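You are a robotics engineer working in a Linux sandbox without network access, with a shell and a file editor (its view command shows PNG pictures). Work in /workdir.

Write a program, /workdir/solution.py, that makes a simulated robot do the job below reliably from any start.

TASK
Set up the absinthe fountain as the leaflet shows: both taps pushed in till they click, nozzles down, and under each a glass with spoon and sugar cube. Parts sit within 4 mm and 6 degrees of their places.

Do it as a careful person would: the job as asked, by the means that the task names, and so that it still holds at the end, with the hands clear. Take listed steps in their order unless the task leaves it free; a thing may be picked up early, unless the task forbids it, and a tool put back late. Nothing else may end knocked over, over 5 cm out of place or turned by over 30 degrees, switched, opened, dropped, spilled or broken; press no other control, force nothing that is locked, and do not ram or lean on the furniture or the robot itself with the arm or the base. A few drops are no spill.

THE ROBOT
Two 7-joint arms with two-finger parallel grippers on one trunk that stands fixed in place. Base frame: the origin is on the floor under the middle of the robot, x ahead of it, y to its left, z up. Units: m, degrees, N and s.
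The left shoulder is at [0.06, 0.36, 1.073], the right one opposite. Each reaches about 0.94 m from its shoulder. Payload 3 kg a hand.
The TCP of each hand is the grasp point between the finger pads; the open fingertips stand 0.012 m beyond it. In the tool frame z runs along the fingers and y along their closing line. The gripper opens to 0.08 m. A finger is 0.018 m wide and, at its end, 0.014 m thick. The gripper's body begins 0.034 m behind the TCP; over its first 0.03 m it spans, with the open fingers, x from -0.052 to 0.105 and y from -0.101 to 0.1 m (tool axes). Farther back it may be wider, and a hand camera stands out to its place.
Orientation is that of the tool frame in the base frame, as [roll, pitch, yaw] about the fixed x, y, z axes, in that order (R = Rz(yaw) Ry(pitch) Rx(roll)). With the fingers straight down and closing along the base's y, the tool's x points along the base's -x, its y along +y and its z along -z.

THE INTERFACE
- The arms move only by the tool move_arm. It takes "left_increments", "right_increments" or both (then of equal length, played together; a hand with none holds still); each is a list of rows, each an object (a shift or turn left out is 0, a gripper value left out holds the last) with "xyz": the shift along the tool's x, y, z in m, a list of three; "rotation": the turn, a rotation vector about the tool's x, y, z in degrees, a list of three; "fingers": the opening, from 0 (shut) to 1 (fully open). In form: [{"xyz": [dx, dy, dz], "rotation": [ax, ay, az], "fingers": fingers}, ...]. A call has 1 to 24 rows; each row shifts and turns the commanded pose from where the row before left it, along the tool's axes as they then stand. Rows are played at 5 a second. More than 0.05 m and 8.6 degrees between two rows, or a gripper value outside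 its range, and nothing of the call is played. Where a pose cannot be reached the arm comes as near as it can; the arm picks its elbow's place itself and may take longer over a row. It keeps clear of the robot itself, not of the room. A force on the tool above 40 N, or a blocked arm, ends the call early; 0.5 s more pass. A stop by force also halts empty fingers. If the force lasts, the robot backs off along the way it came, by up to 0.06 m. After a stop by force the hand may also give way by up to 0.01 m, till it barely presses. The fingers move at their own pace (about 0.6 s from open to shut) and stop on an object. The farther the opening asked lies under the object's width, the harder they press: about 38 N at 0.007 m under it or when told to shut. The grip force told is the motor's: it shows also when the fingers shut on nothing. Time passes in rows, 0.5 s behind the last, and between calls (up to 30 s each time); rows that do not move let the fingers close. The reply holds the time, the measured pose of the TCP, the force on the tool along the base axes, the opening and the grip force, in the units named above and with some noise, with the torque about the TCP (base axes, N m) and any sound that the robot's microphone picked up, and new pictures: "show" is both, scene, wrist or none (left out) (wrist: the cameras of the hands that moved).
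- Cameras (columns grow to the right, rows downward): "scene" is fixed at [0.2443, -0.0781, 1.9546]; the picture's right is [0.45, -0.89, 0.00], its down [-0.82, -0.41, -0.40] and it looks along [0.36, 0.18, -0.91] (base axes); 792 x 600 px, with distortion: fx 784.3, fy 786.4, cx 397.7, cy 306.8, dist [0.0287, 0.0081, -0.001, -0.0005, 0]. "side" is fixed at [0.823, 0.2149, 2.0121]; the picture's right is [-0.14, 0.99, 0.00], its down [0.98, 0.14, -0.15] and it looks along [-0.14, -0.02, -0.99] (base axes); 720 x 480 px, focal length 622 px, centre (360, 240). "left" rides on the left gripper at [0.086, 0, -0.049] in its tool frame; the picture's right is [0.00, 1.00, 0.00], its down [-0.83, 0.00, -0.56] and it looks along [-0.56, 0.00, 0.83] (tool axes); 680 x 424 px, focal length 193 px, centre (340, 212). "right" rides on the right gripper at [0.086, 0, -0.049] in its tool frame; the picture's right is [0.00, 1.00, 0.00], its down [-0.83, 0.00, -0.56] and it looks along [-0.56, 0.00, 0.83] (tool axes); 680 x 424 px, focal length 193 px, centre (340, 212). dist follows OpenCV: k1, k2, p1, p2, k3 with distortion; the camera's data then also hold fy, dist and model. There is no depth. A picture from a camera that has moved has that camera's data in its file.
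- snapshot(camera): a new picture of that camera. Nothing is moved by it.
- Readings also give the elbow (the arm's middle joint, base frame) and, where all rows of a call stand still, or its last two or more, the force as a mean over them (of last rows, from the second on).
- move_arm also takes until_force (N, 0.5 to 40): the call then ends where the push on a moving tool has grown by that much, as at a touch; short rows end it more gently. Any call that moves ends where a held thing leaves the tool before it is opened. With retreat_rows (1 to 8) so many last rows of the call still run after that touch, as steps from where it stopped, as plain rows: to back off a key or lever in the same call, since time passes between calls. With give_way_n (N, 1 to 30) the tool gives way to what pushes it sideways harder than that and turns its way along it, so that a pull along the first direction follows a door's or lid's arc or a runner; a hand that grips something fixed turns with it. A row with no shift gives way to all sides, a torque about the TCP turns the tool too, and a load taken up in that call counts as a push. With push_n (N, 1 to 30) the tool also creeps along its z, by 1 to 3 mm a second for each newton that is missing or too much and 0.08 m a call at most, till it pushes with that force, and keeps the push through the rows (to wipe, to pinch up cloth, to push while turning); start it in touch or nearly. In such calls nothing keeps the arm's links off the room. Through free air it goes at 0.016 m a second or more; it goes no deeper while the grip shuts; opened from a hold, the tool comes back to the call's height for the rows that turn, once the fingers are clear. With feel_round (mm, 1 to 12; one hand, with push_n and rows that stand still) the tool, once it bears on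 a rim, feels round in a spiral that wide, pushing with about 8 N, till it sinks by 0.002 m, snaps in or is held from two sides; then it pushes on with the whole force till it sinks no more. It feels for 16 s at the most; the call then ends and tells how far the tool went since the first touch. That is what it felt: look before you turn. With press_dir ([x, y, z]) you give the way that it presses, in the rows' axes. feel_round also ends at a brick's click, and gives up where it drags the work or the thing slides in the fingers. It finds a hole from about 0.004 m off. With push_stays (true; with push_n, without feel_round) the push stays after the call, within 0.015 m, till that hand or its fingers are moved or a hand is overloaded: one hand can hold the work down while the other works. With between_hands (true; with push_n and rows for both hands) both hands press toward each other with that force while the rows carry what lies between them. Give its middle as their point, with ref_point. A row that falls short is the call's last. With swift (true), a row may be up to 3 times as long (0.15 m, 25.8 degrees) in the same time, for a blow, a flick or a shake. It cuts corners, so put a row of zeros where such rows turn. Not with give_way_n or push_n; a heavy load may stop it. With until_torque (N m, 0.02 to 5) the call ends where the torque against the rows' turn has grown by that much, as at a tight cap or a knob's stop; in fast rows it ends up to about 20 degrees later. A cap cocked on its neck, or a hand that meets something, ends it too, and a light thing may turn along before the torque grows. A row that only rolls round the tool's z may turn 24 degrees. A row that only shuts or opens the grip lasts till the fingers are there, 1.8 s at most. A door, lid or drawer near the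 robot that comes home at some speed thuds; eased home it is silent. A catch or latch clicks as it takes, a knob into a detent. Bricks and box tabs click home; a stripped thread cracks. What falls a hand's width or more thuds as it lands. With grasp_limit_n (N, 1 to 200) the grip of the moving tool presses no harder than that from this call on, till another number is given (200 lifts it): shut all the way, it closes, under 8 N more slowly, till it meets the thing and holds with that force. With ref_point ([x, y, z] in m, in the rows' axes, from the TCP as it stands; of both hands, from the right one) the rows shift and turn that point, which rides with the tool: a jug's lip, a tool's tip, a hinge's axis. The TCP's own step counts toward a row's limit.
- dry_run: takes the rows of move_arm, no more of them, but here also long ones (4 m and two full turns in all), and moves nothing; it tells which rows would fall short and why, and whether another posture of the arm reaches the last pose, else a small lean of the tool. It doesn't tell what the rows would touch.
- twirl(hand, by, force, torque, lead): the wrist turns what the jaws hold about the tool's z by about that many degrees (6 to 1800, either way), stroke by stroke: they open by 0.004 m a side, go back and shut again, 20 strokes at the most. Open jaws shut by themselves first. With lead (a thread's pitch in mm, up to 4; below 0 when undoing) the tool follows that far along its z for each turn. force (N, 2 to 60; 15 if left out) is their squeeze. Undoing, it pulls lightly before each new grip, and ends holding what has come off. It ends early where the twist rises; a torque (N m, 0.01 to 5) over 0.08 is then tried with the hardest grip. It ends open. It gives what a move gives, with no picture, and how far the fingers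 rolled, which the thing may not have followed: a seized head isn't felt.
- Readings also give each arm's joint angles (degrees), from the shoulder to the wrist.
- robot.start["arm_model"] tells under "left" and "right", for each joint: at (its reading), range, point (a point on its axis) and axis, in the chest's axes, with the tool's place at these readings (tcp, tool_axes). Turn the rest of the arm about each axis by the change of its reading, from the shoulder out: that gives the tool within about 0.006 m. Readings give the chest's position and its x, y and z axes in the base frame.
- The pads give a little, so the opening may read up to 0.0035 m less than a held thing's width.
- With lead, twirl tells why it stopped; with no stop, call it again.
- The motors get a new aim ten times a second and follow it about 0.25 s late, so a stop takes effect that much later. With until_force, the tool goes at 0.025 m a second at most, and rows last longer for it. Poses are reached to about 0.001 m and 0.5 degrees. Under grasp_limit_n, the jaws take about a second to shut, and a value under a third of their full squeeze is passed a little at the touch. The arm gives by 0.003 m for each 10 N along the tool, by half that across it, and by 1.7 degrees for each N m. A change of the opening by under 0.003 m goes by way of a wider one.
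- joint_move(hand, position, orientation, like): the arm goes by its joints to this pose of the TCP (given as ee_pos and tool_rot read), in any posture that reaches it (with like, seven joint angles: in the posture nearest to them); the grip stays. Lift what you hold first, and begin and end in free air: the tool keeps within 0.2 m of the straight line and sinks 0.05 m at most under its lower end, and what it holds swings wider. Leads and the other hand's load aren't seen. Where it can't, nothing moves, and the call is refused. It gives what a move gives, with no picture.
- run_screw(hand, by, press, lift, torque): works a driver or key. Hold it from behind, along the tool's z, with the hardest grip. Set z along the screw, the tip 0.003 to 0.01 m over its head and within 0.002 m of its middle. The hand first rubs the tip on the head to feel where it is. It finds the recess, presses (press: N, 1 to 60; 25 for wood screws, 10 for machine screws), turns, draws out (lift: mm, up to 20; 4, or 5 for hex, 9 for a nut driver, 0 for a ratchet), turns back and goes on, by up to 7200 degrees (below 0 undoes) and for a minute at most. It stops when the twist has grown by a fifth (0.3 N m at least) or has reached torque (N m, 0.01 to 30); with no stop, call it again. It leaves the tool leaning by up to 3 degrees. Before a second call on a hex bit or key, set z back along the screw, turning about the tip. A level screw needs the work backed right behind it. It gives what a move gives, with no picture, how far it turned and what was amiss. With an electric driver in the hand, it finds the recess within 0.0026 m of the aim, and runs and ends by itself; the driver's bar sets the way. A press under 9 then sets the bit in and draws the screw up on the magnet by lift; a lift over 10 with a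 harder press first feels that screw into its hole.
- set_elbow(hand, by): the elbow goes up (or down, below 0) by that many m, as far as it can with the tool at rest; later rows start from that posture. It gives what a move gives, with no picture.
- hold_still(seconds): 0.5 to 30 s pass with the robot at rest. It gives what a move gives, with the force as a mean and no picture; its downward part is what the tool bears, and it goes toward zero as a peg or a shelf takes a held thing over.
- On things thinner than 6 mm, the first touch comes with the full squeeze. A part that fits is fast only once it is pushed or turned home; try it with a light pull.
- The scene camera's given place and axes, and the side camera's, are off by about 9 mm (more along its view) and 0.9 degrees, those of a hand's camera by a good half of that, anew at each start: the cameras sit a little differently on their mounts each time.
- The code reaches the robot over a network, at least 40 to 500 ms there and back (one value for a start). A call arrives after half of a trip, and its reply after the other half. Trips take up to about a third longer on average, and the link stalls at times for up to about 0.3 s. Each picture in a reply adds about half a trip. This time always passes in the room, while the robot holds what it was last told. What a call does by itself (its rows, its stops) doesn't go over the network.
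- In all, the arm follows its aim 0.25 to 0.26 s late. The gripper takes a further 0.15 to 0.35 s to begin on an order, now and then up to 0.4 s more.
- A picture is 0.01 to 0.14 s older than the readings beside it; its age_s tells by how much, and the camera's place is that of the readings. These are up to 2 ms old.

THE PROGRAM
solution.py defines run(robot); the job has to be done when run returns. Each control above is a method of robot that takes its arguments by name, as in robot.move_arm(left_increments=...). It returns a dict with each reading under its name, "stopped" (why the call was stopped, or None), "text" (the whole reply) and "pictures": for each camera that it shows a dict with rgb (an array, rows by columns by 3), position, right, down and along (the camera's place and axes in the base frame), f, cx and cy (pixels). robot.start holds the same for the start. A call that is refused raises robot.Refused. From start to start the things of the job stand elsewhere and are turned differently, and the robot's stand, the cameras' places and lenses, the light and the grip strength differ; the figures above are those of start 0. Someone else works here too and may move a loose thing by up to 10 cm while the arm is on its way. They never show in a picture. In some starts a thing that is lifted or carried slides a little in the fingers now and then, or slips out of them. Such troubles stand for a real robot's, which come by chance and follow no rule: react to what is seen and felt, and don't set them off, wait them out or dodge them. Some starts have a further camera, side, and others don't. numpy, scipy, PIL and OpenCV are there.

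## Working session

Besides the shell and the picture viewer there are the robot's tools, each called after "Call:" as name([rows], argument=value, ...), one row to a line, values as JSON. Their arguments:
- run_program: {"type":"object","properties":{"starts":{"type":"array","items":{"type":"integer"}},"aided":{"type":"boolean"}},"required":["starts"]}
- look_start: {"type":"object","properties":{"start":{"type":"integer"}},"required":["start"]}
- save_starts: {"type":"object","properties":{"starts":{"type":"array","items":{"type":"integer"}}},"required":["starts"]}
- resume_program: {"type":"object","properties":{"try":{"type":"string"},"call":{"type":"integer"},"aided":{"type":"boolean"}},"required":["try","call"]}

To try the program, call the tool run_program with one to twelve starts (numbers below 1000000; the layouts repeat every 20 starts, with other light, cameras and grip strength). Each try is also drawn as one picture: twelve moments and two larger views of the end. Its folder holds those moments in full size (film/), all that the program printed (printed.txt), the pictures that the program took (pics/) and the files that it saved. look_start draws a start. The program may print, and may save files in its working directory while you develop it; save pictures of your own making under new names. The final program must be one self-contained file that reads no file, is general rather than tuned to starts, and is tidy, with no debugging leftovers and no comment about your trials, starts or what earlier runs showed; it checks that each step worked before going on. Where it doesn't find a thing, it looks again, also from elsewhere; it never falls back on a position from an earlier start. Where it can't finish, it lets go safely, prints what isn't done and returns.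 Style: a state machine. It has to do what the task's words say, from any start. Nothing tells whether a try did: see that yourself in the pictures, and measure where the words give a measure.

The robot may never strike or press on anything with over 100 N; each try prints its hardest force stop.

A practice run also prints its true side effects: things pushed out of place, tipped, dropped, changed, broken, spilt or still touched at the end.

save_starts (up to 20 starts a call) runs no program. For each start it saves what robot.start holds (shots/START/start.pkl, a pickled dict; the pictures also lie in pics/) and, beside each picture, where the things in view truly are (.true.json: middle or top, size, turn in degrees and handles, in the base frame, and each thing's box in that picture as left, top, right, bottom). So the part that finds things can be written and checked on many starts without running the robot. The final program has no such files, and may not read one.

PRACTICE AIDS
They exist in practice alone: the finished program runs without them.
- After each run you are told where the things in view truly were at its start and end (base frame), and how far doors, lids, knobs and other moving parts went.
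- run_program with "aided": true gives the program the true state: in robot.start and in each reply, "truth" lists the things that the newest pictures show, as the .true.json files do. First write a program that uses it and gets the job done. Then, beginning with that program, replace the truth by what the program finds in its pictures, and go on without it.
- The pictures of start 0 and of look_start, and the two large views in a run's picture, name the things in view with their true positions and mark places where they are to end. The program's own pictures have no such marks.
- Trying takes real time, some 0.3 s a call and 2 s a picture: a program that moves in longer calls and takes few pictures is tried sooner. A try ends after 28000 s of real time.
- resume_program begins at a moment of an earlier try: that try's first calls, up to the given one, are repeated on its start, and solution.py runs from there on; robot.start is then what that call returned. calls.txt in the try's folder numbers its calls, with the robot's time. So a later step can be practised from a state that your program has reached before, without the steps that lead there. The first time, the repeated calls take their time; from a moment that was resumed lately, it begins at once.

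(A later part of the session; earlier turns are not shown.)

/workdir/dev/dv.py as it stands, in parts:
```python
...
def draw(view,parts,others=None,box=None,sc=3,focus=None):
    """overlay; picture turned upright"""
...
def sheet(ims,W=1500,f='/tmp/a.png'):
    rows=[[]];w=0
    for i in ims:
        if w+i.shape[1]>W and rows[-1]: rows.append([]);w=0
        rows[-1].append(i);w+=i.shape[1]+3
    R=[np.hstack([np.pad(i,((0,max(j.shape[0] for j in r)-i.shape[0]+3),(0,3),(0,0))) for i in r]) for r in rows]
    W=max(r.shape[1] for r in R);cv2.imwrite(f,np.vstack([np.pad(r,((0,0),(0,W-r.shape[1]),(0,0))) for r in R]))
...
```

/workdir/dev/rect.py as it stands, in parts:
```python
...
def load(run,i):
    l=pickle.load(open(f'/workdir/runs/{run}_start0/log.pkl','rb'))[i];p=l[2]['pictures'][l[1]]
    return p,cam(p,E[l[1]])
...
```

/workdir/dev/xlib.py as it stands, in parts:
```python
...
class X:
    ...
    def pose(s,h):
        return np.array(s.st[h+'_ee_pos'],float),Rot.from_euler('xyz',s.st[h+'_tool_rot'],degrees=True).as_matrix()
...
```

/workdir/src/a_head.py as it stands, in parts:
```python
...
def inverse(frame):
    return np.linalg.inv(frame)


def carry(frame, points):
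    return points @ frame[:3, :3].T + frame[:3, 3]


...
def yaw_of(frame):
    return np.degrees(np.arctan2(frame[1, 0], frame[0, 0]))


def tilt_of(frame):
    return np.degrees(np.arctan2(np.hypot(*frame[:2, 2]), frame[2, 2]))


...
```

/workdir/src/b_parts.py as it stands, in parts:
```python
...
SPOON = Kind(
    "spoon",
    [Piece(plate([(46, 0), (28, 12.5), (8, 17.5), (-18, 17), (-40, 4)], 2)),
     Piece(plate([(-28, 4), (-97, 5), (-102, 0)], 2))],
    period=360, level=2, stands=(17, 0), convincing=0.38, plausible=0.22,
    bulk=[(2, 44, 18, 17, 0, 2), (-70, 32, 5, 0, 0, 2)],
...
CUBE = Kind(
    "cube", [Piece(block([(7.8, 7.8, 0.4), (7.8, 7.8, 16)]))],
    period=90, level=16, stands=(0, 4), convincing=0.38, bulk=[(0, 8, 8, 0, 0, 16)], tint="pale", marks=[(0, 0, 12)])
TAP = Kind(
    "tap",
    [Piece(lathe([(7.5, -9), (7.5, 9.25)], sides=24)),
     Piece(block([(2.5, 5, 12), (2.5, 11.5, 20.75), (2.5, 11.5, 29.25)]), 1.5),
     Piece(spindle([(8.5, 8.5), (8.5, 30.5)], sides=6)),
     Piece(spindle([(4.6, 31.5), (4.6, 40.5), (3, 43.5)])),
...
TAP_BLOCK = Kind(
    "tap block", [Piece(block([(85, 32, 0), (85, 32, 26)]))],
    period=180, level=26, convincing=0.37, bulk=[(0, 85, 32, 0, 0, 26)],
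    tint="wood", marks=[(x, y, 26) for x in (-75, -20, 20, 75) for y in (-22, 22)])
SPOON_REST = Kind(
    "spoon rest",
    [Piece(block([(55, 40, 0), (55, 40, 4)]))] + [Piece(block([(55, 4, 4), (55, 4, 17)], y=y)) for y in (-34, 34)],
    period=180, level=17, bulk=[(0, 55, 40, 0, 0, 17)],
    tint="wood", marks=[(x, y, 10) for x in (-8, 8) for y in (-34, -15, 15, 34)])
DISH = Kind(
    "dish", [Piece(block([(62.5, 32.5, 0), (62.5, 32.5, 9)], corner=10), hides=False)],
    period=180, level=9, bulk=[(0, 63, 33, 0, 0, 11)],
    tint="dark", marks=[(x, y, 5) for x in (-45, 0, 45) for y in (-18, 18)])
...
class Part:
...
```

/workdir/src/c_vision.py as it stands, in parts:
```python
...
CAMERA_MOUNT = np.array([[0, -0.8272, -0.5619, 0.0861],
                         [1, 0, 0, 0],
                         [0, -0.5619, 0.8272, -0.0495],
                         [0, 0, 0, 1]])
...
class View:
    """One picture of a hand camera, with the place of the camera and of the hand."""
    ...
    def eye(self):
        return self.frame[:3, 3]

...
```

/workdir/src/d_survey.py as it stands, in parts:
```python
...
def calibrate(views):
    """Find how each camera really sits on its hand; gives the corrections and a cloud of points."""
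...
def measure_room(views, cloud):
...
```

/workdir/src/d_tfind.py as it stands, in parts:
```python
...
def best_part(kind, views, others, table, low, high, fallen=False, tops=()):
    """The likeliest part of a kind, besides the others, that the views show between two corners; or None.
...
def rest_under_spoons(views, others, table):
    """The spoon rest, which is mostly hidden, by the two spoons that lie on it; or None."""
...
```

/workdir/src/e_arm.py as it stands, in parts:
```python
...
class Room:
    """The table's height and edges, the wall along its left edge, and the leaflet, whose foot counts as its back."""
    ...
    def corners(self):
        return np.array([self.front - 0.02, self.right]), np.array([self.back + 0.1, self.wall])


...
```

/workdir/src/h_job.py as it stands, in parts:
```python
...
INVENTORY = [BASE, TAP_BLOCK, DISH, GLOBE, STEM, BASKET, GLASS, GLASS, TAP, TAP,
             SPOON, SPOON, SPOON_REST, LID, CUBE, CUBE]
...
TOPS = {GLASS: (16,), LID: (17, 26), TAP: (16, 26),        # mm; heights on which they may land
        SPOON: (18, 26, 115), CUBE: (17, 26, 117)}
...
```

```bash
cd /workdir && cat dev/spy.py; echo ------; cat dev/movetest.py; echo -----; cat dev/lg.py; ls dev; nproc; free -g
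```

```text
# ---- development spy
import pickle,time,traceback,sys
np.set_printoptions(precision=1,suppress=True,linewidth=200)
KIND={'fountain base':BASE,'fountain stem':STEM,'fountain globe':GLOBE,'ice basket':BASKET,'fountain lid':LID,'absinthe glass':GLASS,'absinthe spoon':SPOON,'sugar cube':CUBE,'fountain tap':TAP,'tap block':TAP_BLOCK,'spoon rest':SPOON_REST,'sugar dish':DISH}
def from_truth(t):
    k=KIND[t['name']];c=np.array(t['centre'],float);yaw=t['yaw']
    if k is SPOON: return Part(k,upright([c[0],c[1],t['foot_top_z'][0]],yaw+180)@pose((.028,0,0)))
    if k is TAP: return Part(k,upright([c[0],c[1],t['foot_top_z'][0]+.030],yaw+90)@pose((-.018,0,0)))
    return Part(k,upright([c[0],c[1],t['foot_top_z'][0]],yaw))
def desc(p):
    t=p.grasp.tool(p.part);u=p.target@p.grasp.frame
    az=lambda t:np.degrees(np.arctan2(-t[1,0],-t[0,0]))
    n=p.goal.step.name if p.goal.step else '~'+p.part.kind.name
    return f"{n}@{p.part.position[0]:.2f},{p.part.position[1]:.2f}>{p.target[0,3]:.2f},{p.target[1,3]:.2f}:{p.hand[0].upper()}{180-tilt_of(t):.0f}({az(t):.0f}>{az(u):.0f}){p.cost:.1f}"
T0=time.time();LOG=open('log.pkls','wb');SPY={'state':'','job':None,'truth':[],'calls':0};TR=open('trace.txt','w')
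def note(*a): print(*a,file=TR,flush=True)
def err(kind,frame):
    T=[t for t in SPY['truth'] if KIND.get(t['name']) is kind and 'size' in t]
    if not T: return ''
    t=min(T,key=lambda t:np.linalg.norm(from_truth(t).position-frame[:3,3]));q=from_truth(t)
    a=wrap(yaw_of(frame)-yaw_of(q.frame),kind.period) if kind.period else 0
    return f"err{(frame[:3,3]-q.position)*1e3} yaw{a:.1f} tilt{t['tilt']}"
_call=Hand.call
def call(self,control,**a):
    try: r=_call(self,control,**a)
    except self.robot.Refused as e: note('     REFUSED',control,e,self.joints,a.get('like'));raise
    SPY['calls']+=1
    if r.get('truth') and r.get('pictures'): SPY['truth']=r['truth']
    odd=[l for l in r['text'].split('\n') if l.startswith('heard')]
    if r['stopped'] or odd: note('     stop' if r['stopped'] else '     ',SPY['calls'],str(r['stopped'])[11:].replace('the force on the tool changed by as much as was asked','asked')[:60 if 'as was asked' not in str(r['stopped']) else 28],odd,self.reading('force'))
    return r
Hand.call=call
_look=Hand.look
def look(self):
    v=_look(self);J=SPY['job']
    pickle.dump(dict(state=SPY['state'],move=J.moves,call=SPY['calls'],hand=self.name,png=cv2.imencode('.png',v.rgb)[1].tobytes(),f=v.focal,centre=v.centre,tool=v.tool,opening=v.opening,
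      correction=self.correction,load=v.load and (v.load.kind.name,v.load.frame),truth=SPY['truth'],parts=[(p.kind.name,p.frame,p.placed) for p in J.parts if p is not self.load],
      part=J.plan and (J.plan.part.kind.name,J.plan.part.frame),step=J.plan and J.plan.goal.step and J.plan.goal.step.name),LOG);LOG.flush()
    if v.load: note('     held',v.load.kind.name,'w%.1f'%(v.opening*1e3),err(v.load.kind,v.load.frame))
    return v
Hand.look=look
_measure=Job.measure
def measure(self,part,views,shift,turn):
    global fit
    before=part.frame;keep=fit;M=[]
    def fit(*a,**k):
        r=keep(*a,**k);M.append(r[1]);return r
    try: ok=_measure(self,part,views,shift,turn)
    finally: fit=keep
    note('     measure',part.kind.name,len(views),'m%.2f'%M[-1],'d',(part.position-before[:3,3])*1e3,'%.1f'%wrap(yaw_of(part.frame)-yaw_of(before)),err(part.kind,part.frame))
    return ok
Job.measure=measure
_lower=Job.lower
def lower(self,tool):
    r=_lower(self,tool);note('     lower %.1f'%(r*1e3));return r
Job.lower=lower
_press=Job.press
def press(self,tool):
    r=_press(self,tool);note('     press',r,(inverse(self.plan.target)@self.hand.tool@self.hand.held)[:3,3]*1e3);return r
Job.press=press
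_slide=Job.follow_slide
def slide(self,views):
    b=self.hand.held;_slide(self,views);d=gap(b,self.hand.held)
    if d[0]>1e-5: note('     slide %.1f mm %.1f deg'%(d[0]*1e3,d[1]),err(self.plan.part.kind,self.hand.tool@self.hand.held))
Job.follow_slide=slide
def spy(name):
    f=getattr(Job,name)
    def g(self):
        SPY['state']=name;SPY['job']=self;t=time.process_time();c=SPY['calls']
        if name in('search','recover','finish','inspect','survey','push_home','push_again'): note('  ',name,c)
        try: r=f(self)
        except Setback as e: note('   SETBACK',name,e);raise
        if name=='plan_next' and r is State.APPROACH: note(self.moves,desc(self.plan),'call',c,'t%.0f'%self.hand.readings['t'],'cpu%.0f'%(time.process_time()-t))
        if name=='find': note('found',len(self.parts),'cpu%.0f'%(time.process_time()-t),'table %.4f'%self.room.table);pickle.dump(vars(self.room),open('room.pkl','wb'))
        return r
    setattr(Job,name,g)
for s in State:
    if s is not State.DONE: spy(s.name.lower())
_run=run
def run(robot):
    try: _run(robot)
    except Exception: traceback.print_exc(file=sys.stdout);note(traceback.format_exc())
    finally: LOG.close();note('cpu',time.process_time(),'calls',SPY['calls'],'wall',time.time()-T0,'MB',__import__('resource').getrusage(0).ru_maxrss//1024,'t',SPY['job'].hands['left'].readings['t'])
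------
"""random displacement of the part that is due, then plan to the end of that kind"""
__name__='x'
exec(open('/workdir/dev/plantest.py').read())
import copy as cp
def setup(st):
    arms=arms_of(start_of(st));f=f'/workdir/dev/room{st}.pkl'
    room=Room(**pickle.load(open(f,'rb'))) if os.path.exists(f) else room_of(st)
    parked={h:arms[h].all_balls(np.array([PJ[h]],float),hand_balls(.08))[0] for h in HANDS}
    P=truth_parts(st)
    for p in P: p.frame=raised(p.frame,room.table-.74)
    S=leaflet_steps();pl=Planner(arms,parked,room,P,S)
    if pl.base_stands_well(): S[0].part=pl.base;pl.base.placed=True
    return pl
def apply(p):
    p.part.frame=p.goal.frame if p.goal.step else p.target
    if p.goal.step: p.goal.step.part=p.part;p.part.placed=True
def snapshot(pl): return [(p,p.frame,p.placed) for p in pl.parts],[(s,s.part) for s in pl.steps]
def restore(pl,s):
    for p,f,q in s[0]: p.frame,p.placed=f,q
    for t,p in s[1]: t.part=p
def free_spot(pl,part,rng,edge=.005,gapmin=.012):
    for _ in range(200):
        a=rng.uniform(0,2*np.pi);d=rng.uniform(.04,.10)
        f=upright(part.position+d*np.array([np.cos(a),np.sin(a),0]),yaw_of(part.frame)+rng.uniform(-15,15));f[2,3]=pl.room.table
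        b=posed(f,skin(part.kind));r=pl.room
        if b[:,0].min()<r.front+edge or b[:,1].min()<r.right+edge or b[:,1].max()>r.wall-edge or b[:,0].max()>r.back+.06: continue
        if min(o.distance(b[:,:3]).min() for o in pl.parts if o is not part)<gapmin: continue
        if prism_distance(carry(inverse(r.leaflet),b[:,:3]),.16,.222,0,-.1,.008).min()<gapmin: continue
        if min(np.linalg.norm(f[:3,3]+(0,0,GRASPS[part.kind.name][0].frame[2,3])-a.shoulder) for a in pl.arms.values())>.935: continue
        return f
def finish_kind(pl,kind,most=6):
    out=[]
    while pl.due() and len(out)<most and any(s.kind is kind and not s.part for s in pl.steps):
        p=pl.next_move()
        if not p: return False,out
        out.append(desc(p));apply(p)
    return len(out)<most,out
def test(st,seed,n=1,kinds=None):
    rng=np.random.default_rng(seed*100+st);pl=setup(st);N=0;bad=0;t=time.time()
    while pl.due():
        p=pl.next_move()
        if not p: print(st,'BASELINE FAIL');break
        if p.part.kind not in(TAP,SPOON,BASE) and p.goal.step and (kinds is None or p.part.kind.name in kinds):
            s=snapshot(pl)
            for k in range(n):
                f=free_spot(pl,p.part,rng)
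                if f is None: continue
                p.part.frame=f;ok,out=finish_kind(pl,p.part.kind);N+=1
                if not ok: bad+=1;print('  FAIL',st,p.part.kind.name,'%.3f %.3f %.0f'%(*f[:2,3],yaw_of(f)),'wall gap %.3f'%(pl.room.wall-f[1,3]),out,flush=True)
                restore(pl,s)
        apply(p)
        if pl.due() and pl.due()[0].kind is TAP: break
    print(st,'n',N,'bad',bad,'t%.0f'%(time.time()-t),flush=True)
if sys.argv[0].endswith('movetest.py'):
    for st in map(int,sys.argv[3:]): test(st,int(sys.argv[1]),int(sys.argv[2]))
-----
exec(open('/workdir/dev/dv.py').read())
K={k.name:k for k in KIND.values()}
def load(run):
    if os.path.exists(f'/workdir/runs/{run}/log.pkl'): return pickle.load(open(f'/workdir/runs/{run}/log.pkl','rb'))
    f=open(f'/workdir/runs/{run}/log.pkls','rb');L=[]
    while True:
        try: L.append(pickle.load(f))
        except EOFError: return L
def view_of(e):
    rgb=cv2.imdecode(np.frombuffer(e['png'],np.uint8),1)
    return View(e['hand'],dict(rgb=rgb,f=e['f'],cx=e['centre'][0]+.5,cy=e['centre'][1]+.5),e['tool'],e['opening'],e['correction'],e['load'] and Part(K[e['load'][0]],e['load'][1]))
def parts_of(e): return [Part(K[n],f,p) for n,f,p in e['parts']]
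def true_parts(e): return [from_truth(t) for t in e['truth'] if t['name'] in KIND and 'size' in t]
def nearest_true(e,kind,frame):
    T=[p for p in true_parts(e) if p.kind is kind]
    return min(T,key=lambda p:gap(p.frame,frame)[0]) if T else None
def groups(run,states):
    L=load(run);out=[]
    for key,g in itertools.groupby(L,key=lambda e:(e['move'],e['state'])):
        if key[1] in states: out.append(list(g))
    return out
def error(kind,frame,true):
    a=wrap(yaw_of(frame)-yaw_of(true.frame),kind.period) if kind.period else 0
    return np.r_[(frame[:3,3]-true.position)*1e3,a]
RUNS=[f'022_start{s}' for s in (0,3,4,6,7,9)]
def room_in(run):
    import re
    s=open(f'/workdir/runs/{run}/trace.txt').read();s=s[s.index('Room('):];s=s[:s.index(']]))')+4]
    return eval(s.replace('array(','np.array(').replace('np.np.','np.'))
HOST={'stem':'base','globe':'stem','basket':'globe','lid':'basket','glass':'base','spoon':'glass','cube':'spoon','tap':'globe'}
def cases(kindname,runs=None):
    out=[]
    for run in runs or RUNS:
        for g in groups(run,('look','aim','check')):
            e=g[0]
            if e['state']=='aim':
                if not e['step'] or HOST.get(e['part'][0])!=kindname: continue
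                fr=min([f for n,f,p in e['parts'] if n==kindname],key=lambda f:gap(f,e['load'][1])[0])
            elif e['part'][0]==kindname: fr=e['part'][1]
            else: continue
            t=nearest_true(e,K[kindname],fr)
            if t is None or gap(t.frame,fr)[0]>.012: continue
            out.append((run[-2:]+e['state'][0]+str(e['move']),g,fr,t.frame))
    return out
def evaluate(C,kind,label='',show=1.8):
    E={};bad=[]
    for name,g,fr,t in C:
        others=[Part(kind if n==kind.name else K[n],f) for n,f,p in g[0]['parts'] if gap(f,fr)[0]>1e-6]
        s,tt={'look':(5,10),'aim':(3,3),'check':(4,6)}[g[0]['state']]
        f,m=fit(kind,fr,[view_of(e) for e in g],others,level_freedom(kind,s,tt))
        e=error(kind,f,Part(kind,t));E.setdefault(g[0]['state'],[]).append(np.r_[np.hypot(*e[:2]),abs(e[3]),m])
        if np.hypot(*e[:2])>show: bad.append('%s:%.1f'%(name,np.hypot(*e[:2])))
    print(label,kind.name,*['%s n%d rms%.2f max%.1f yaw%.1f m%.2f/%.2f |'%(s,len(v),np.sqrt(np.mean(np.array(v)[:,0]**2)),np.max(np.array(v)[:,0]),np.max(np.array(v)[:,1]),np.mean(np.array(v)[:,2]),np.min(np.array(v)[:,2])) for s,v in E.items()],*bad,flush=True)
ba0.py
bench.py
clouds.pkl
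dropbench.py
drops.py
dv.py
e1.py
e2.py
e3.py
e4.py
e5.py
endcheck.py
falltest.py
faultbench.py
faultsets.txt
find3.py
findtest.py
findtest2.py
handov.py
iktest.py
kin0.py
lg.py
movetest.py
old
opt.py
ov1.py
plantest.py
rect.py
rel1.py
rescuetest.py
rightbench.py
rightsets.txt
roll1.py
roll2.py
roll3.py
roll4.py
room0.pkl
room1.pkl
room10.pkl
room11.pkl
room12.pkl
room13.pkl
room14.pkl
room15.pkl
room16.pkl
room17.pkl
room18.pkl
room19.pkl
room2.pkl
room4.pkl
room5.pkl
room6.pkl
room8.pkl
show.py
slipbench.py
slipsets.txt
solution_036.py
spy.py
tilt1.py
xlib.py
y1.py
y2.py
y3.py
y4.py
2
               total        used        free      shared  buff/cache   available
Mem:               3           0           3           0           0           3
Swap:              0           0           0
```

```bash
cd /workdir && cat dev/plantest.py | head -60; cat dev/dv.py; cat runs/036_start127/pics/492_left.json; python - <<'EOF'
import cv2,numpy as np
ims=[cv2.imread(f'/workdir/runs/036_start127/pics/{n}_left.png') for n in (481,488,490,492)]
cv2.imwrite('/tmp/m127.png',np.vstack([np.hstack(ims[:2]),np.hstack(ims[2:])]))
EOF
```

```text
import time
exec(open('/workdir/dev/dv.py').read())
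def desc(p):
    t=p.grasp.tool(p.part);u=p.target@p.grasp.frame
    az=lambda t:np.degrees(np.arctan2(-t[1,0],-t[0,0]))
    n=p.goal.step.name.replace('left ','l').replace('right ','r')[:4] if p.goal.step else '~'+p.part.kind.name[:3]
    at='' if p.goal.step and p.part.kind is not BASE else '@%.2f,%.2f'%tuple(p.target[:2,3])
    return f"{n}{at}:{p.hand[0].upper()}{180-tilt_of(t):.0f}({az(t):.0f}>{az(u):.0f}){p.cost:.1f}"+('SW' if p.grasp.swings else 'TW' if abs(yaw_of(p.grasp.change))>1 else '')+('MK' if p.makeshift else '')
PJ={'left':[19,-35,-13,150,-9,64,12],'right':[-19,-35,13,150,9,64,-12]}
def simulate(st,P):
    arms=arms_of(start_of(st));room=Room(**pickle.load(open(f'/workdir/dev/room{st}.pkl','rb'))) if os.path.exists(f'/workdir/dev/room{st}.pkl') else room_of(st)
    parked={h:arms[h].all_balls(np.array([PJ[h]],float),hand_balls(.08))[0] for h in HANDS}
    S=leaflet_steps();pl=Planner(arms,parked,room,P,S);out=[];t=time.time()
    out.append('[%.0f]'%(pl.spare_reach(pl.base.frame[None])[0]*1e3))
    if pl.base_stands_well(): S[0].part=pl.base;pl.base.placed=True
    while pl.due() and len(out)<25:
        p=pl.next_move()
        if not p:
            s=pl.due()[0];out.append(s.name.upper()+'!!');part=pl.loose(s.kind)[0];g=s.goal(pl.base.frame)
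        else: out.append(desc(p));part=p.part;g=p.goal
        part.frame=g.frame
        if g.step: g.step.part=part;part.placed=True
    print(st,' '.join(out),'t%.0f'%(time.time()-t),flush=True)
if __name__=='__main__':
  for st in map(int,sys.argv[1:]): simulate(st,truth_parts(st))
import sys,pickle,os
sys.path.insert(0,'/workdir');sys.path.insert(0,'/workdir/dev')
import glob
exec(''.join(open(f).read() for f in sorted(glob.glob('/workdir/src/*.py'))))
np.set_printoptions(precision=2,suppress=True,linewidth=200)
KIND={'fountain base':BASE,'fountain stem':STEM,'fountain globe':GLOBE,'ice basket':BASKET,'fountain lid':LID,'absinthe glass':GLASS,'absinthe spoon':SPOON,'sugar cube':CUBE,'fountain tap':TAP,'tap block':TAP_BLOCK,'spoon rest':SPOON_REST,'sugar dish':DISH}
def from_truth(t):
    k=KIND[t['name']];c=np.array(t['centre'],float);yaw=t['yaw']
    if k is SPOON: return Part(k,upright([c[0],c[1],t['foot_top_z'][0]],yaw+180)@pose((.028,0,0)))
    if k is TAP: return Part(k,upright([c[0],c[1],t['foot_top_z'][0]+.030],yaw+90)@pose((-.018,0,0)))
    return Part(k,upright([c[0],c[1],t['foot_top_z'][0]],yaw))
def truth_parts(start):
    import truthlib
    return [from_truth(t) for t in truthlib.things(start) if t['name'] in KIND]
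def corr(e): return pose(np.array(e[:3])*MM,e[3:])
def draw(view,parts,others=None,box=None,sc=3,focus=None):
    """overlay; picture turned upright"""
    pts=[]
    for p in parts:
        P,_,w=p.kind.outline(carry(inverse(p.frame),view.eye));P=carry(p.frame,P)
        uv,ins=view.project(P);ins&=~view.hidden(P,[o for o in (others or parts) if o is not p]);pts.append(uv[ins])
    if box is None:
        a=np.vstack(pts if focus is None else [pts[focus]])
        if len(a)==0: return np.zeros((10,10,3),np.uint8)
        box=np.r_[np.maximum(a.min(0)-10,0),np.minimum(a.max(0)+10,[680,424])].astype(int)
    if sc<0: sc=-sc/max(box[2]-box[0],box[3]-box[1])
    im=cv2.resize(view.rgb[box[1]:box[3],box[0]:box[2],::-1].copy(),None,fx=sc,fy=sc,interpolation=cv2.INTER_CUBIC)
    im=(255*(im/255.)**.75).astype(np.uint8)
    for uv in np.vstack(pts):
        q=((uv-box[:2]+.5)*sc-.5)*16;cv2.circle(im,(int(q[0]),int(q[1])),10,(255,0,255),-1,cv2.LINE_AA,4)
    return im[::-1,::-1].copy()
def sheet(ims,W=1500,f='/tmp/a.png'):
    rows=[[]];w=0
    for i in ims:
        if w+i.shape[1]>W and rows[-1]: rows.append([]);w=0
        rows[-1].append(i);w+=i.shape[1]+3
    R=[np.hstack([np.pad(i,((0,max(j.shape[0] for j in r)-i.shape[0]+3),(0,3),(0,0))) for i in r]) for r in rows]
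    W=max(r.shape[1] for r in R);cv2.imwrite(f,np.vstack([np.pad(r,((0,0),(0,W-r.shape[1]),(0,0))) for r in R]))
def xviews(run,E):
    L=pickle.load(open(f'/workdir/runs/{run}/log.pkl','rb'))
    return [View(h,r['pictures'][h],tool_of(r,h),r.get(h+'_grip_width',.08),corr(E[h])) for t,h,r in L]
E0={'left':[-1.83,1.8,-1.33,-.24,.13,.15],'right':[-3.89,-8.38,-.45,-.06,.28,-.44]}
E6={'left':[-1.93,-1.01,5.65,.14,.39,.07],'right':[-4.02,.57,-1.99,-.25,.14,.17]}
def start_of(st): return pickle.load(open(f'/workdir/shots/{st%20}/start.pkl','rb'))
def arms_of(s):
    chest=pose(s['chest position']);chest[:3,:3]=np.transpose(s['chest axes'])
    return {h:Arm(s['arm_model'][h],chest) for h in HANDS}
DISHY={0:-.135,1:-.285,2:-.135,3:-.135,4:-.185,5:-.235,6:-.285,7:-.085,8:-.235,9:-.235,10:-.135,11:-.185,12:-.135,13:-.185,14:-.185,15:-.135,16:-.285,17:-.285,18:-.285,19:-.285}
def room_of(st):
    d=DISHY[st%20]
    by=[p for p in truth_parts(st%20) if p.kind is BASE][0].position[1]
    return Room(.74,.511,.93,d-.143,d+.864,upright((1.005,by+.04,.87))@pose(turn=(0,-60,0)))

def tool_of(r,h):
    f=pose(r[h+'_ee_pos']);f[:3,:3]=Rotation.from_euler('xyz',r[h+'_tool_rot'],degrees=True).as_matrix();return f
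SURV=(21,22,24,25,26,28,31,33,35,36)
def survey_of(st):
    L=pickle.load(open(f'/workdir/runs/014_start{st}/log.pkl','rb'));C,cloud,val=pickle.load(open(f'/workdir/runs/014_start{st}/cal.pkl','rb'))
    return [View(h,r['pictures'][h],tool_of(r,h),.08,C[h]) for t,h,r in L],cloud
{"position": [0.6369, -0.1606, 0.8632], "right": [-0.1098, -0.9939, -0.0072], "down": [-0.8273, 0.0873, 0.5549], "along": [-0.5509, 0.0668, -0.8319], "f": 192.6, "cx": 340.0, "cy": 212.0, "age_s": 0.105}
```

View /tmp/m127.png

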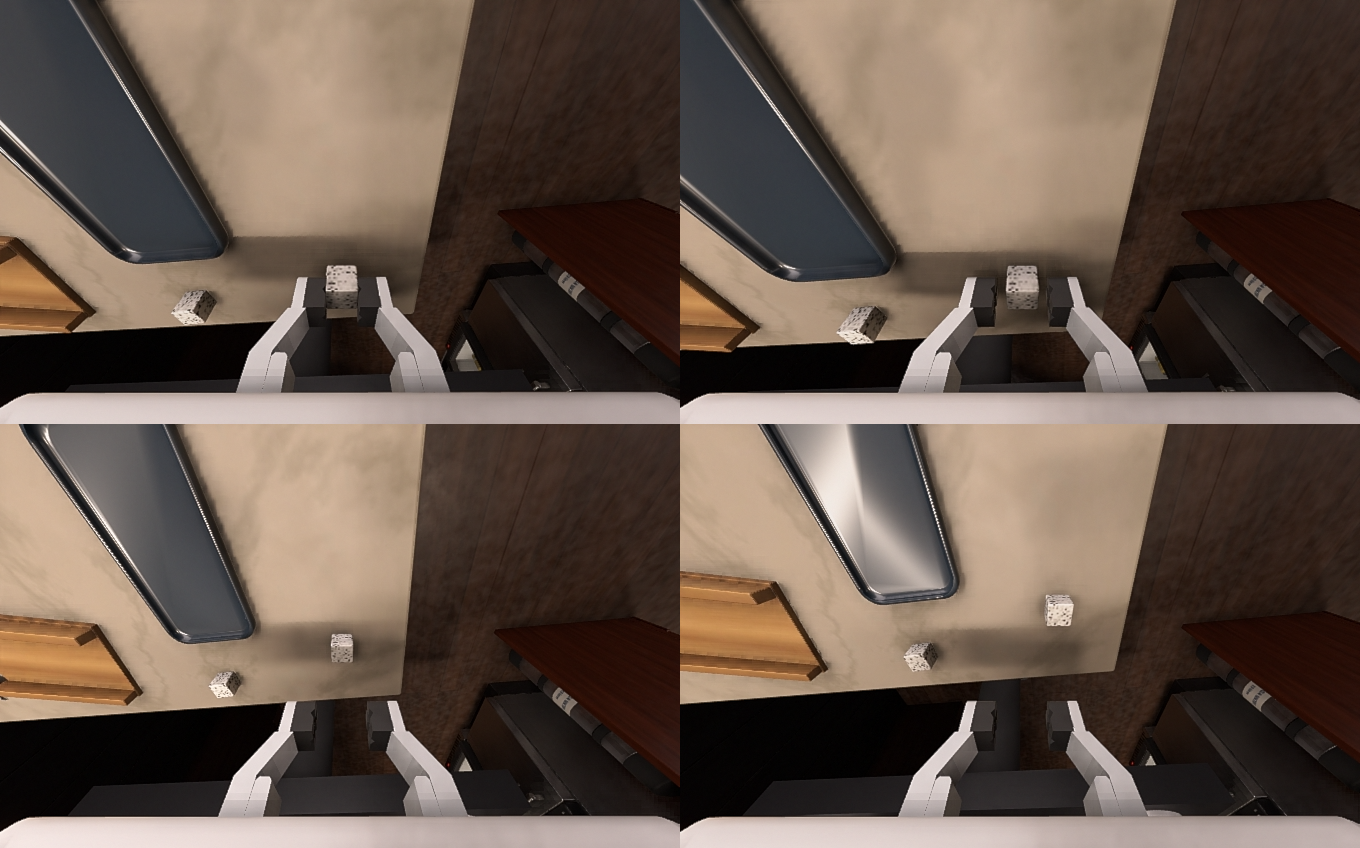

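```bash
cd /workdir && ls runs/036_start127/pics | grep png | tail -22 | tr '\n' ' '; for n in $(ls runs/036_start127/pics | grep json | tail -18); do echo $n $(cut -c1-45 runs/036_start127/pics/$n); done; cat src/d_tfind.py
```

```text
384_left.png 388_left.png 393_left.png 395_left.png 406_left.png 414_left.png 417_left.png 421_left.png 427_left.png 429_left.png 439_left.png 442_left.png 444_left.png 454_left.png 456_left.png 465_left.png 467_left.png 478_left.png 481_left.png 488_left.png 490_left.png 492_left.png 406_left.json {"position": [0.4452, 0.1367, 0.7954], "right
414_left.json {"position": [0.5778, 0.1301, 0.9437], "right
417_left.json {"position": [0.5155, 0.231, 0.9245], "right"
421_left.json {"position": [0.6733, 0.1615, 0.9584], "right
427_left.json {"position": [0.6188, 0.3815, 0.938], "right"
429_left.json {"position": [0.618, 0.3532, 0.9665], "right"
439_left.json {"position": [0.6189, 0.3809, 0.8781], "right
442_left.json {"position": [0.6226, 0.3788, 0.8945], "right
444_left.json {"position": [0.6227, 0.3793, 0.9338], "right
454_left.json {"position": [0.6082, 0.3811, 0.9298], "right
456_left.json {"position": [0.635, 0.4092, 0.929], "right":
465_left.json {"position": [0.7845, 0.0345, 0.8679], "right
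467_left.json {"position": [0.7443, 0.037, 0.8673], "right"
478_left.json {"position": [0.7852, 0.0327, 0.8073], "right
481_left.json {"position": [0.6676, -0.1867, 0.8213], "righ
488_left.json {"position": [0.6668, -0.1879, 0.8089], "righ
490_left.json {"position": [0.6668, -0.1878, 0.864], "right
492_left.json {"position": [0.6369, -0.1606, 0.8632], "righ
# ---------------------------------------------------------------- finding the parts

def best_views(kind, frame, views, count):
    """The views that show a part from nearest."""
    points = carry(frame, kind.corners[::max(1, len(kind.corners) // 24)])

    def merit(view):
        pixels, inside = view.project(points)
        return (inside * sample(view.open_sight, pixels)).mean() / np.linalg.norm(points.mean(0) - view.eye)

    return sorted(views, key=merit, reverse=True)[:count]


def tint_match(kind, frame, views, others):
    """From 0 to 1: how well the colour at the marks of a part fits it."""
    points, seen = carry(frame, kind.marks), []
    for view in views:
        pixels, inside = view.project(points)
        seen += list(sample(view.tints[kind.tint], pixels)[inside & ~view.hidden(points, others)] / 255)
    return sum(seen) / (len(seen) + 1)


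class Layers:
    """The edges and colours that some views show in level slices through the room, between two corners."""

    def __init__(self, views, low, high, cell, reach):
        border = int(reach / cell) + 2

        def padded(layer):
            return np.pad(ndimage.gaussian_filter(np.float32(layer), 0.7), border)

        edges = cache(lambda height: TopView(views, height, low, high, cell).edges())
        self.along = cache(lambda height, angle: padded(-(edges(height) * np.exp(-2j * np.radians(angle))).real))
        self.tint = cache(lambda height, name: padded(TopView(views, height, low, high, cell).tint(name)))
        self.low, self.cell, self.border = low, cell, border

    def mean(self, layers, points):
        """For an origin in each cell: the mean of what the layers hold at points round it."""
        starts = np.rint(points[:, :2] / self.cell).astype(int) + self.border
        rows, columns = np.array(layers[0].shape) - 2 * self.border
        total = np.zeros((rows, columns), np.float32)
        for layer, (i, j) in zip(layers, starts):
            total += layer[i:i + rows, j:j + columns]
        return total / len(points)

    def likely_places(self, kind, rest):
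        """Scores and poses at which the level edges and the colour speak for a part that rests in some way."""
        points, steps, _ = kind.outline(carry(inverse(rest), np.array([0, 0, 10.0])))
        standing = tilt_of(rest) == 0
        keep = np.abs(unit(steps) @ rest[2, :3]) < (0.2 if standing else 0.6)
        keep &= np.abs(points[:, 2] - kind.level * MM) < (5 * MM if standing else np.inf)
        keep = np.flatnonzero(keep)[::max(1, keep.sum() // (120 if standing else 50))]
        points, steps, marks = carry(rest, points[keep]), steps[keep] @ rest[:3, :3].T, carry(rest, kind.marks)
        levels, mark_levels = (np.rint(array[:, 2] / 0.005) * 0.005 for array in (points, marks))
        if standing:
            levels[:] = rest[2, 3] + kind.level * MM
        extent = np.linalg.norm(points[:, :2], axis=1).max()
        yaws = np.arange(0, (kind.period or 1) if standing else 360, min(150 * self.cell / extent, 15))
        best, chosen = -np.inf, 0
        for yaw in yaws:
            turn = upright((0, 0, 0), yaw)
            angles = np.rint((np.degrees(np.arctan2(steps[:, 1], steps[:, 0])) + yaw) / 15) % 12 * 15
            score = (self.mean(list(map(self.along, levels, angles)), carry(turn, points))
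                     + 0.25 * self.mean([self.tint(level, kind.tint) for level in mark_levels], carry(turn, marks)))
            best, chosen = np.maximum(best, score), np.where(score > best, yaw, chosen)
        cells = np.argwhere(best == ndimage.maximum_filter(best, int(0.02 / self.cell)))
        cells = cells[np.argsort(-best[tuple(cells.T)])[:60]]
        return [(best[i, j], upright((*(self.low + self.cell * np.array([i, j])), 0), chosen[i, j]) @ rest)
                for i, j in cells]


@cache
def sketch(kind, eye):
    """A few points and steps along the outline of a round part, less its fittings, for an eye at a grid point."""
    points, steps, weights = kind.outline(kind.middle + 0.05 * np.array(eye))
    lengths = np.cumsum(np.where(weights > 1, 0, weights) * np.linalg.norm(steps, axis=1))
    chosen = np.searchsorted(lengths, np.linspace(0.01, 0.99, 60) * lengths[-1])
    return points[chosen], steps[chosen]


def lying_places(kind, rest, views, low, high, tile=0.06):
    """Scores and poses for a round part on its side, whose outline differs from view to view; one for each tile."""
    def scores(frame, view):
        points, steps = sketch(kind, tuple(np.rint(6 * unit(carry(inverse(frame), view.eye) - kind.middle))))
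        pixels, inside = view.project(carry(frame, points) + shifts[:, None])
        u, v = unit(view.project(carry(frame, points + steps))[0] - view.project(carry(frame, points))[0]).T
        return (np.einsum("ijk,kj->ij", sample(view.edge_field, pixels), [v * v - u * u, -2 * u * v]) * inside).mean(1)

    offsets = np.linspace(-tile / 2, tile / 2, 15)
    shifts = np.array([(x, y, 0) for x in offsets for y in offsets])
    rest, found = shifted(rest, carry(rest, kind.middle) * (-1, -1, 0)), []
    for x, y in itertools.product(*(np.arange(a + tile / 2, b, tile) for a, b in zip(low, high))):
        frames = [upright((x, y, 0), yaw) @ rest for yaw in np.arange(0, 360, min(0.7 / kind.reach, 12))]
        near = best_views(kind, frames[0], views, 3)
        table = np.array([sum(scores(frame, view) for view in near) for frame in frames])
        turn, shift = np.unravel_index(table.argmax(), table.shape)
        found.append((table.max(), shifted(frames[turn], shifts[shift])))
    return found


def overlaps(part, others):
    """Whether a part would lie inside one of the others."""
    points = part.kind.samples[::7, :3]
    points = carry(part.frame, points[points[:, 2] > -5 * MM])
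    return any((other.distance(points) < -2.5 * MM).mean() > 0.04
               or (other.kind is part.kind and gap(other.frame, part.frame)[0] < 0.6 * part.kind.reach + 6 * MM)
               for other in others if other.kind is not DISH)


def hangs_or_sinks(part, others, table):
    """Whether a cube would be over the table with nothing under it, or at the table's level where something is."""
    borne = any(other.distance(part.position[None])[0] < 3 * MM for other in others)
    return part.kind is CUBE and borne == (part.position[2] < table + MM)


def best_part(kind, views, others, table, low, high, fallen=False, tops=()):
    """The likeliest part of a kind, besides the others, that the views show between two corners; or None.

    One that may have fallen is also looked for on its side, and at the heights of some tops.
    """
    def refined(frame, shift):
        near, tilted = best_views(kind, frame, views, 5), tilt_of(frame) > 0
        turn = 9 if kind.guises > 2 and not tilted else min((0.3 + 0.3 * tilted) / kind.reach, 12)
        moves = (all_moves if tilted else level_moves)(kind, frame, shift, turn)
        frame, match = fit(kind, frame, near, others, moves)
        if tilted and kind.lowest(frame) < table + 4 * MM:
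            frame = raised(frame, table - kind.lowest(frame))
            frame, match = fit(kind, frame, near, others, level_moves(kind, frame, 2, 2))
        return match + 0.1 * tint_match(kind, frame, near, others) - 0.03 * tilted, frame

    def likeliest(places, count):
        parts = (Part(kind, frame) for _, frame in sorted(places, key=lambda place: -place[0]))
        possible = (part.frame for part in parts
                    if not overlaps(part, others) and not hangs_or_sinks(part, others, table))
        return list(itertools.islice(possible, count))

    def guises(frame, count):
        return [frame @ upright((0, 0, 0), turn) for turn in np.arange(count) * kind.period / count]

    layers, frames = Layers(views, low, high, 2 * MM, 2 * kind.reach), []
    for stand in kind.stands + tops * (kind is not TAP):
        standing = likeliest(layers.likely_places(kind, pose((0, 0, table + stand * MM))), 5)
        frames += [guise for frame in standing for guise in guises(frame, kind.guises)]
    rests = [raised(kind.resting(*fall), table + stand * MM)
             for fall in kind.falls * fallen for stand in (0, *tops[:2])]
    if kind in (SPOON, TAP):
        frames += likeliest([place for rest in rests for place in layers.likely_places(kind, rest)], 14)
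    else:
        lying = [frame for rest in rests for frame in likeliest(lying_places(kind, rest, views, low, high), 4)]
        frames += [guise for frame in lying for guise in guises(frame, 6 if kind.period else 1)]
    if not frames:
        return None
    _, frame = max((refined(frame, 4) for frame in frames), key=lambda item: item[0])
    score, frame = max((refined(guise, 2) for guise in guises(frame, kind.guises)), key=lambda item: item[0])
    return Part(kind, frame) if score >= kind.convincing else None


def rest_under_spoons(views, others, table):
    """The spoon rest, which is mostly hidden, by the two spoons that lie on it; or None."""
    spoons = [part.frame for part in others if part.kind is SPOON and part.position[2] > table + 0.01]
    if len(spoons) < 2:
        return None
    frame = between(*spoons, 2)[0] @ upright(np.array([-17.5, 0, -SPOON_REST.level]) * MM, 90)
    near = best_views(SPOON_REST, frame, views, 5)
    frame, match = fit(SPOON_REST, frame, near, others, level_moves(SPOON_REST, frame, 4, 2))
    return Part(SPOON_REST, frame) if match > SPOON_REST.plausible else None
```

```bash
cd /workdir && python - <<'EOF'
import cv2,numpy as np
ims=[cv2.imread(f'/workdir/runs/036_start127/pics/{n}_left.png')[::-1,::-1] for n in (406,414,417,421)]
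cv2.imwrite('/tmp/m127.png',np.vstack([np.hstack(ims[:2]),np.hstack(ims[2:])]))
EOF
cat src/c_vision.py | sed -n 1,110p
```

```text
# ---------------------------------------------------------------- seeing

CAMERA_MOUNT = np.array([[0, -0.8272, -0.5619, 0.0861],
                         [1, 0, 0, 0],
                         [0, -0.5619, 0.8272, -0.0495],
                         [0, 0, 0, 1]])
CAMERA_MOUNT[:3, :3] = Rotation.from_matrix(CAMERA_MOUNT[:3, :3]).as_matrix()


def sample(image, pixels):
    """Bilinear samples of an image at an array of (column, row) positions."""
    flat = pixels.reshape(-1, 2).astype(np.float32)
    padded = np.pad(flat, ((0, -len(flat) % 256 + 256), (0, 0))).reshape(-1, 256, 2)
    values = cv2.remap(image, padded, None, cv2.INTER_LINEAR, borderMode=cv2.BORDER_REPLICATE)
    return values.reshape(-1, *image.shape[2:])[:len(flat)].reshape(pixels.shape[:-1] + image.shape[2:])


class View:
    """One picture of a hand camera, with the place of the camera and of the hand."""

    def __init__(self, hand, picture, tool, opening, correction, load=None):
        self.hand, self.rgb, self.tool, self.opening, self.load = hand, picture["rgb"], tool, opening, load
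        self.focal = picture["f"]
        self.centre = np.array([picture["cx"], picture["cy"]]) - 0.5
        self.frame = tool @ CAMERA_MOUNT @ correction
        colour = self.colour
        shade = colour.mean(2, keepdims=True)
        stressed = shade + 2 * (colour - shade)
        light = cv2.GaussianBlur(shade, (0, 0), 5)[..., None] + 25
        self.slopes = [cv2.Sobel(stressed, cv2.CV_32F, *order, scale=0.125) / light for order in ((1, 0), (0, 1))]

    @property
    def eye(self):
        return self.frame[:3, 3]

    @property
    def colour(self):
        return cv2.GaussianBlur(self.rgb.astype(np.float32), (0, 0), 0.6)

    def showing(self, other):
        """This view with the edges of another picture of the same camera."""
        view = copy.copy(self)
        view.slopes = other.slopes
        return view

    def moved_to(self, tool):
        """The same camera on the hand at another pose, to tell what it would see."""
        view, change = copy.copy(self), tool @ inverse(self.tool)
        view.tool, view.frame = tool, change @ self.frame
        view.load = self.load and Part(self.load.kind, change @ self.load.frame)
        return view

    @cached_property
    def open_sight(self):
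        """A picture that is 0 where the hand itself is in the way, else 1."""
        height, width = self.rgb.shape[:2]
        pixels = np.stack(np.meshgrid(np.arange(1.5, width, 4), np.arange(1.5, height, 4)), -1)
        hidden = self.hidden(self.eye + self.rays(pixels.reshape(-1, 2)), []).reshape(pixels.shape[:2])
        return cv2.resize(np.float32(~ndimage.binary_dilation(hidden)), (width, height))

    @cached_property
    def tints(self):
        """How well each pixel fits each tint, from 0 to 255, taking the table as grey."""
        shade = self.colour.mean(2)
        hues = self.colour / (shade[..., None] + 5)
        bright = (shade > np.percentile(shade, 60)) & (shade < 250) & (self.open_sight > 0.5)
        red, green, blue = np.moveaxis(hues / np.median(hues[bright], axis=0), -1, 0)
        contrast = np.log((shade + 10) / (cv2.medianBlur(shade.astype(np.uint8), 41) + 10.0))
        found = {"brass": (green - blue - 0.2) * 4, "green": (green - red - 0.05) * 6, "wood": (red - blue - 0.2) * 5,
                 "pale": (contrast - 0.05) * 5, "dark": (-contrast - 0.1) * 4}
        return {name: np.uint8(255 * np.clip(image, 0, 1)) for name, image in found.items()}

    def grain(self):
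        """The products of the slopes, averaged over the colours."""
        u, v = self.slopes
        return [cv2.transform(product, np.full((1, 3), 1 / 3)) for product in (u * u, u * v, v * v)]

    @cached_property
    def edge_field(self):
        """For each pixel: how much an edge stands out there, times the cosine and sine of twice its normal's angle."""
        uu, uv, vv = self.grain()
        strength = np.sqrt(uu + vv) + 1e-6
        doubled = np.dstack([uu - vv, 2 * uv]) * (self.open_sight / strength / (strength + 0.04))[..., None]
        return cv2.GaussianBlur(doubled, (0, 0), 1.5) - cv2.GaussianBlur(doubled, (0, 0), 6)

    def project(self, points):
        """Pixels of points, and whether they lie in the picture."""
        local = (points - self.eye) @ self.frame[:3, :3]
        pixels = self.centre + self.focal * local[..., :2] / np.maximum(local[..., 2:], 1e-3)
        limit = np.array(self.rgb.shape[1::-1]) - 4
        return pixels, (local[..., 2] > 0.01) & (pixels > 3).all(-1) & (pixels < limit).all(-1)

    def rays(self, pixels):
        local = np.c_[(pixels - self.centre) / self.focal, np.ones(len(pixels))]
        return unit(local @ self.frame[:3, :3].T)

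    def fingers(self):
        return [Part(FINGER, self.tool @ upright((0, 0, 0), yaw) @ pose((0, self.opening / 2, 0))) for yaw in (0, 180)]

    def hidden(self, points, others):
        """Which points are behind other parts, the fingers or the gripper's body."""
        local = carry(inverse(self.tool), points)
        eye = carry(inverse(self.tool), self.eye)
        hidden = (local[:, 2] - eye[2]) < 0.17 * (eye[0] - local[:, 0])
        sight = unit(points - self.eye)
        for part in self.fingers() + list(others):
            middle = carry(part.frame, part.kind.middle) - self.eye
            near = ~hidden & (np.linalg.norm(np.cross(sight, middle), axis=1) < part.kind.reach + 2 * MM)
            if near.any():
                back = inverse(part.frame)
```

View /tmp/m127.png

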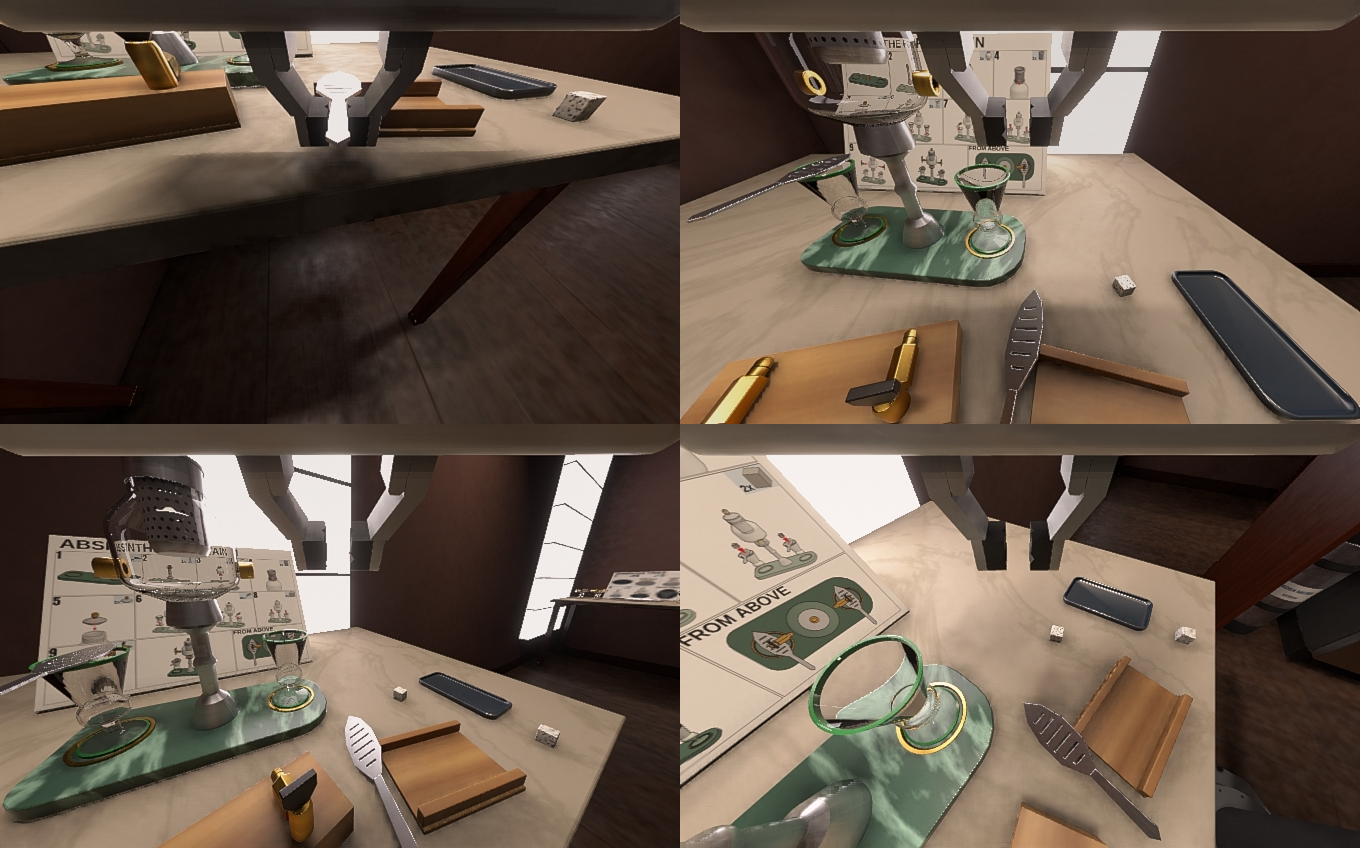

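```bash
cd /workdir && cat > dev/s127.py <<'EOF'
__name__='x'
exec(open('/workdir/dev/movetest.py').read())
import json
def pic_view(run,name,opening,correction=np.eye(4)):
    j=json.load(open(f'/workdir/runs/{run}/pics/{name}.json'));rgb=cv2.imread(f'/workdir/runs/{run}/pics/{name}.png')[...,::-1].copy()
    f=pose(j['position']);f[:3,:3]=Rotation.from_matrix(np.array([j['right'],j['down'],j['along']]).T).as_matrix()
    return View(name.split('_')[1],dict(rgb=rgb,f=j['f'],cx=j['cx'],cy=j['cy']),f@inverse(CAMERA_MOUNT),opening,correction)
def survey_run(run):
    c=f'/tmp/sv_{run}.pkl'
    if os.path.exists(c):
        C,R,P=pickle.load(open(c,'rb'));K={k.name:k for k in KIND.values()}
        return C,Room(**R),[Part(K[n],f) for n,f in P]
    names=[n[:-4] for n in sorted(os.listdir(f'/workdir/runs/{run}/pics')) if n.endswith('.png') and not n.startswith('000')][:14]
    V=[pic_view(run,n,.08) for n in names]
    C,cloud=calibrate(V);room=measure_room(V,cloud);P=[]
    for kind in INVENTORY:
        p=(kind is SPOON_REST and rest_under_spoons(V,P,room.table) or best_part(kind,V,P,room.table,*room.corners()))
        if p: P.append(p)
    pickle.dump((C,vars(room),[(p.kind.name,p.frame) for p in P]),open(c,'wb'))
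    return C,room,P
EOF
cat > /tmp/t1.py <<'EOF'
exec(open('/workdir/dev/s127.py').read())
run='036_start127'
C,room,P=survey_run(run)
print(room.table,room.front)
for p in P: print(p.kind.name,p.position*1e3,yaw_of(p.frame))
V=[pic_view(run,f'{n}_left',.012,C['left']) for n in (414,417,421)]
others=[p for p in P if p.kind in (TAP,TAP_BLOCK,SPOON_REST,DISH,CUBE)]
pt=np.array([.65,.125])
s=best_part(SPOON,V,others,room.table,pt-.15,pt+.15,True,TOPS[SPOON][:2])
print(s.frame*1e3,tilt_of(s.frame),yaw_of(s.frame),carry(s.frame,np.array([[-.102,0,0],[-.028,0,.001],[.046,0,0]]))*1e3)
pickle.dump(s.frame,open('/tmp/sp127.pkl','wb'))
sheet([draw(v,[s]+[p for p in P if p.kind is SPOON_REST],sc=-480) for v in V])
EOF
time python /tmp/t1.py
```

```text
0.7400925344505414 0.5114972591400146
base [794.64 251.85 740.09] -90.72572770372511
tap block [611.15 262.26 740.09] 100.68287082208512
dish [659.34 -84.59 740.09] 0.35255700588372624
globe [768.79 491.77 740.09] 110.77853698016787
stem [830.74 637.67 740.09] 134.29334190372896
basket [620.36 434.47 740.09] 0.0
glass [829.75 -10.74 740.09] 0.0
glass [ 804.54 -114.48  740.09] 0.0
tap [584.46 308.02 776.09] 10.274638158769237
tap [602.4  209.65 776.09] 10.117937511567954
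spoon [601.89  31.11 757.09] -13.139863042822713
spoon [616.95  95.43 757.09] -13.199320350491007
spoon rest [592.66  67.23 740.09] 76.82370133740038
lid [637.84 610.81 740.09] 0.0
cube [701.66  11.48 740.09] 12.595814619989246
cube [551.97 -70.99 740.09] 3.4096004720365674
[[ 965.85  225.34  127.89  652.28]
 [-258.95  822.32  506.7   123.74]
 [   9.02 -522.51  852.59  749.16]
 [   0.      0.      0.   1000.  ]] 31.5059327863094 -15.00810415635971 [[553.77 150.15 748.24]
 [625.37 131.5  749.76]
 [696.71 111.83 749.58]]
real	0m47.296s
user	1m13.360s
sys	0m0.970s
```

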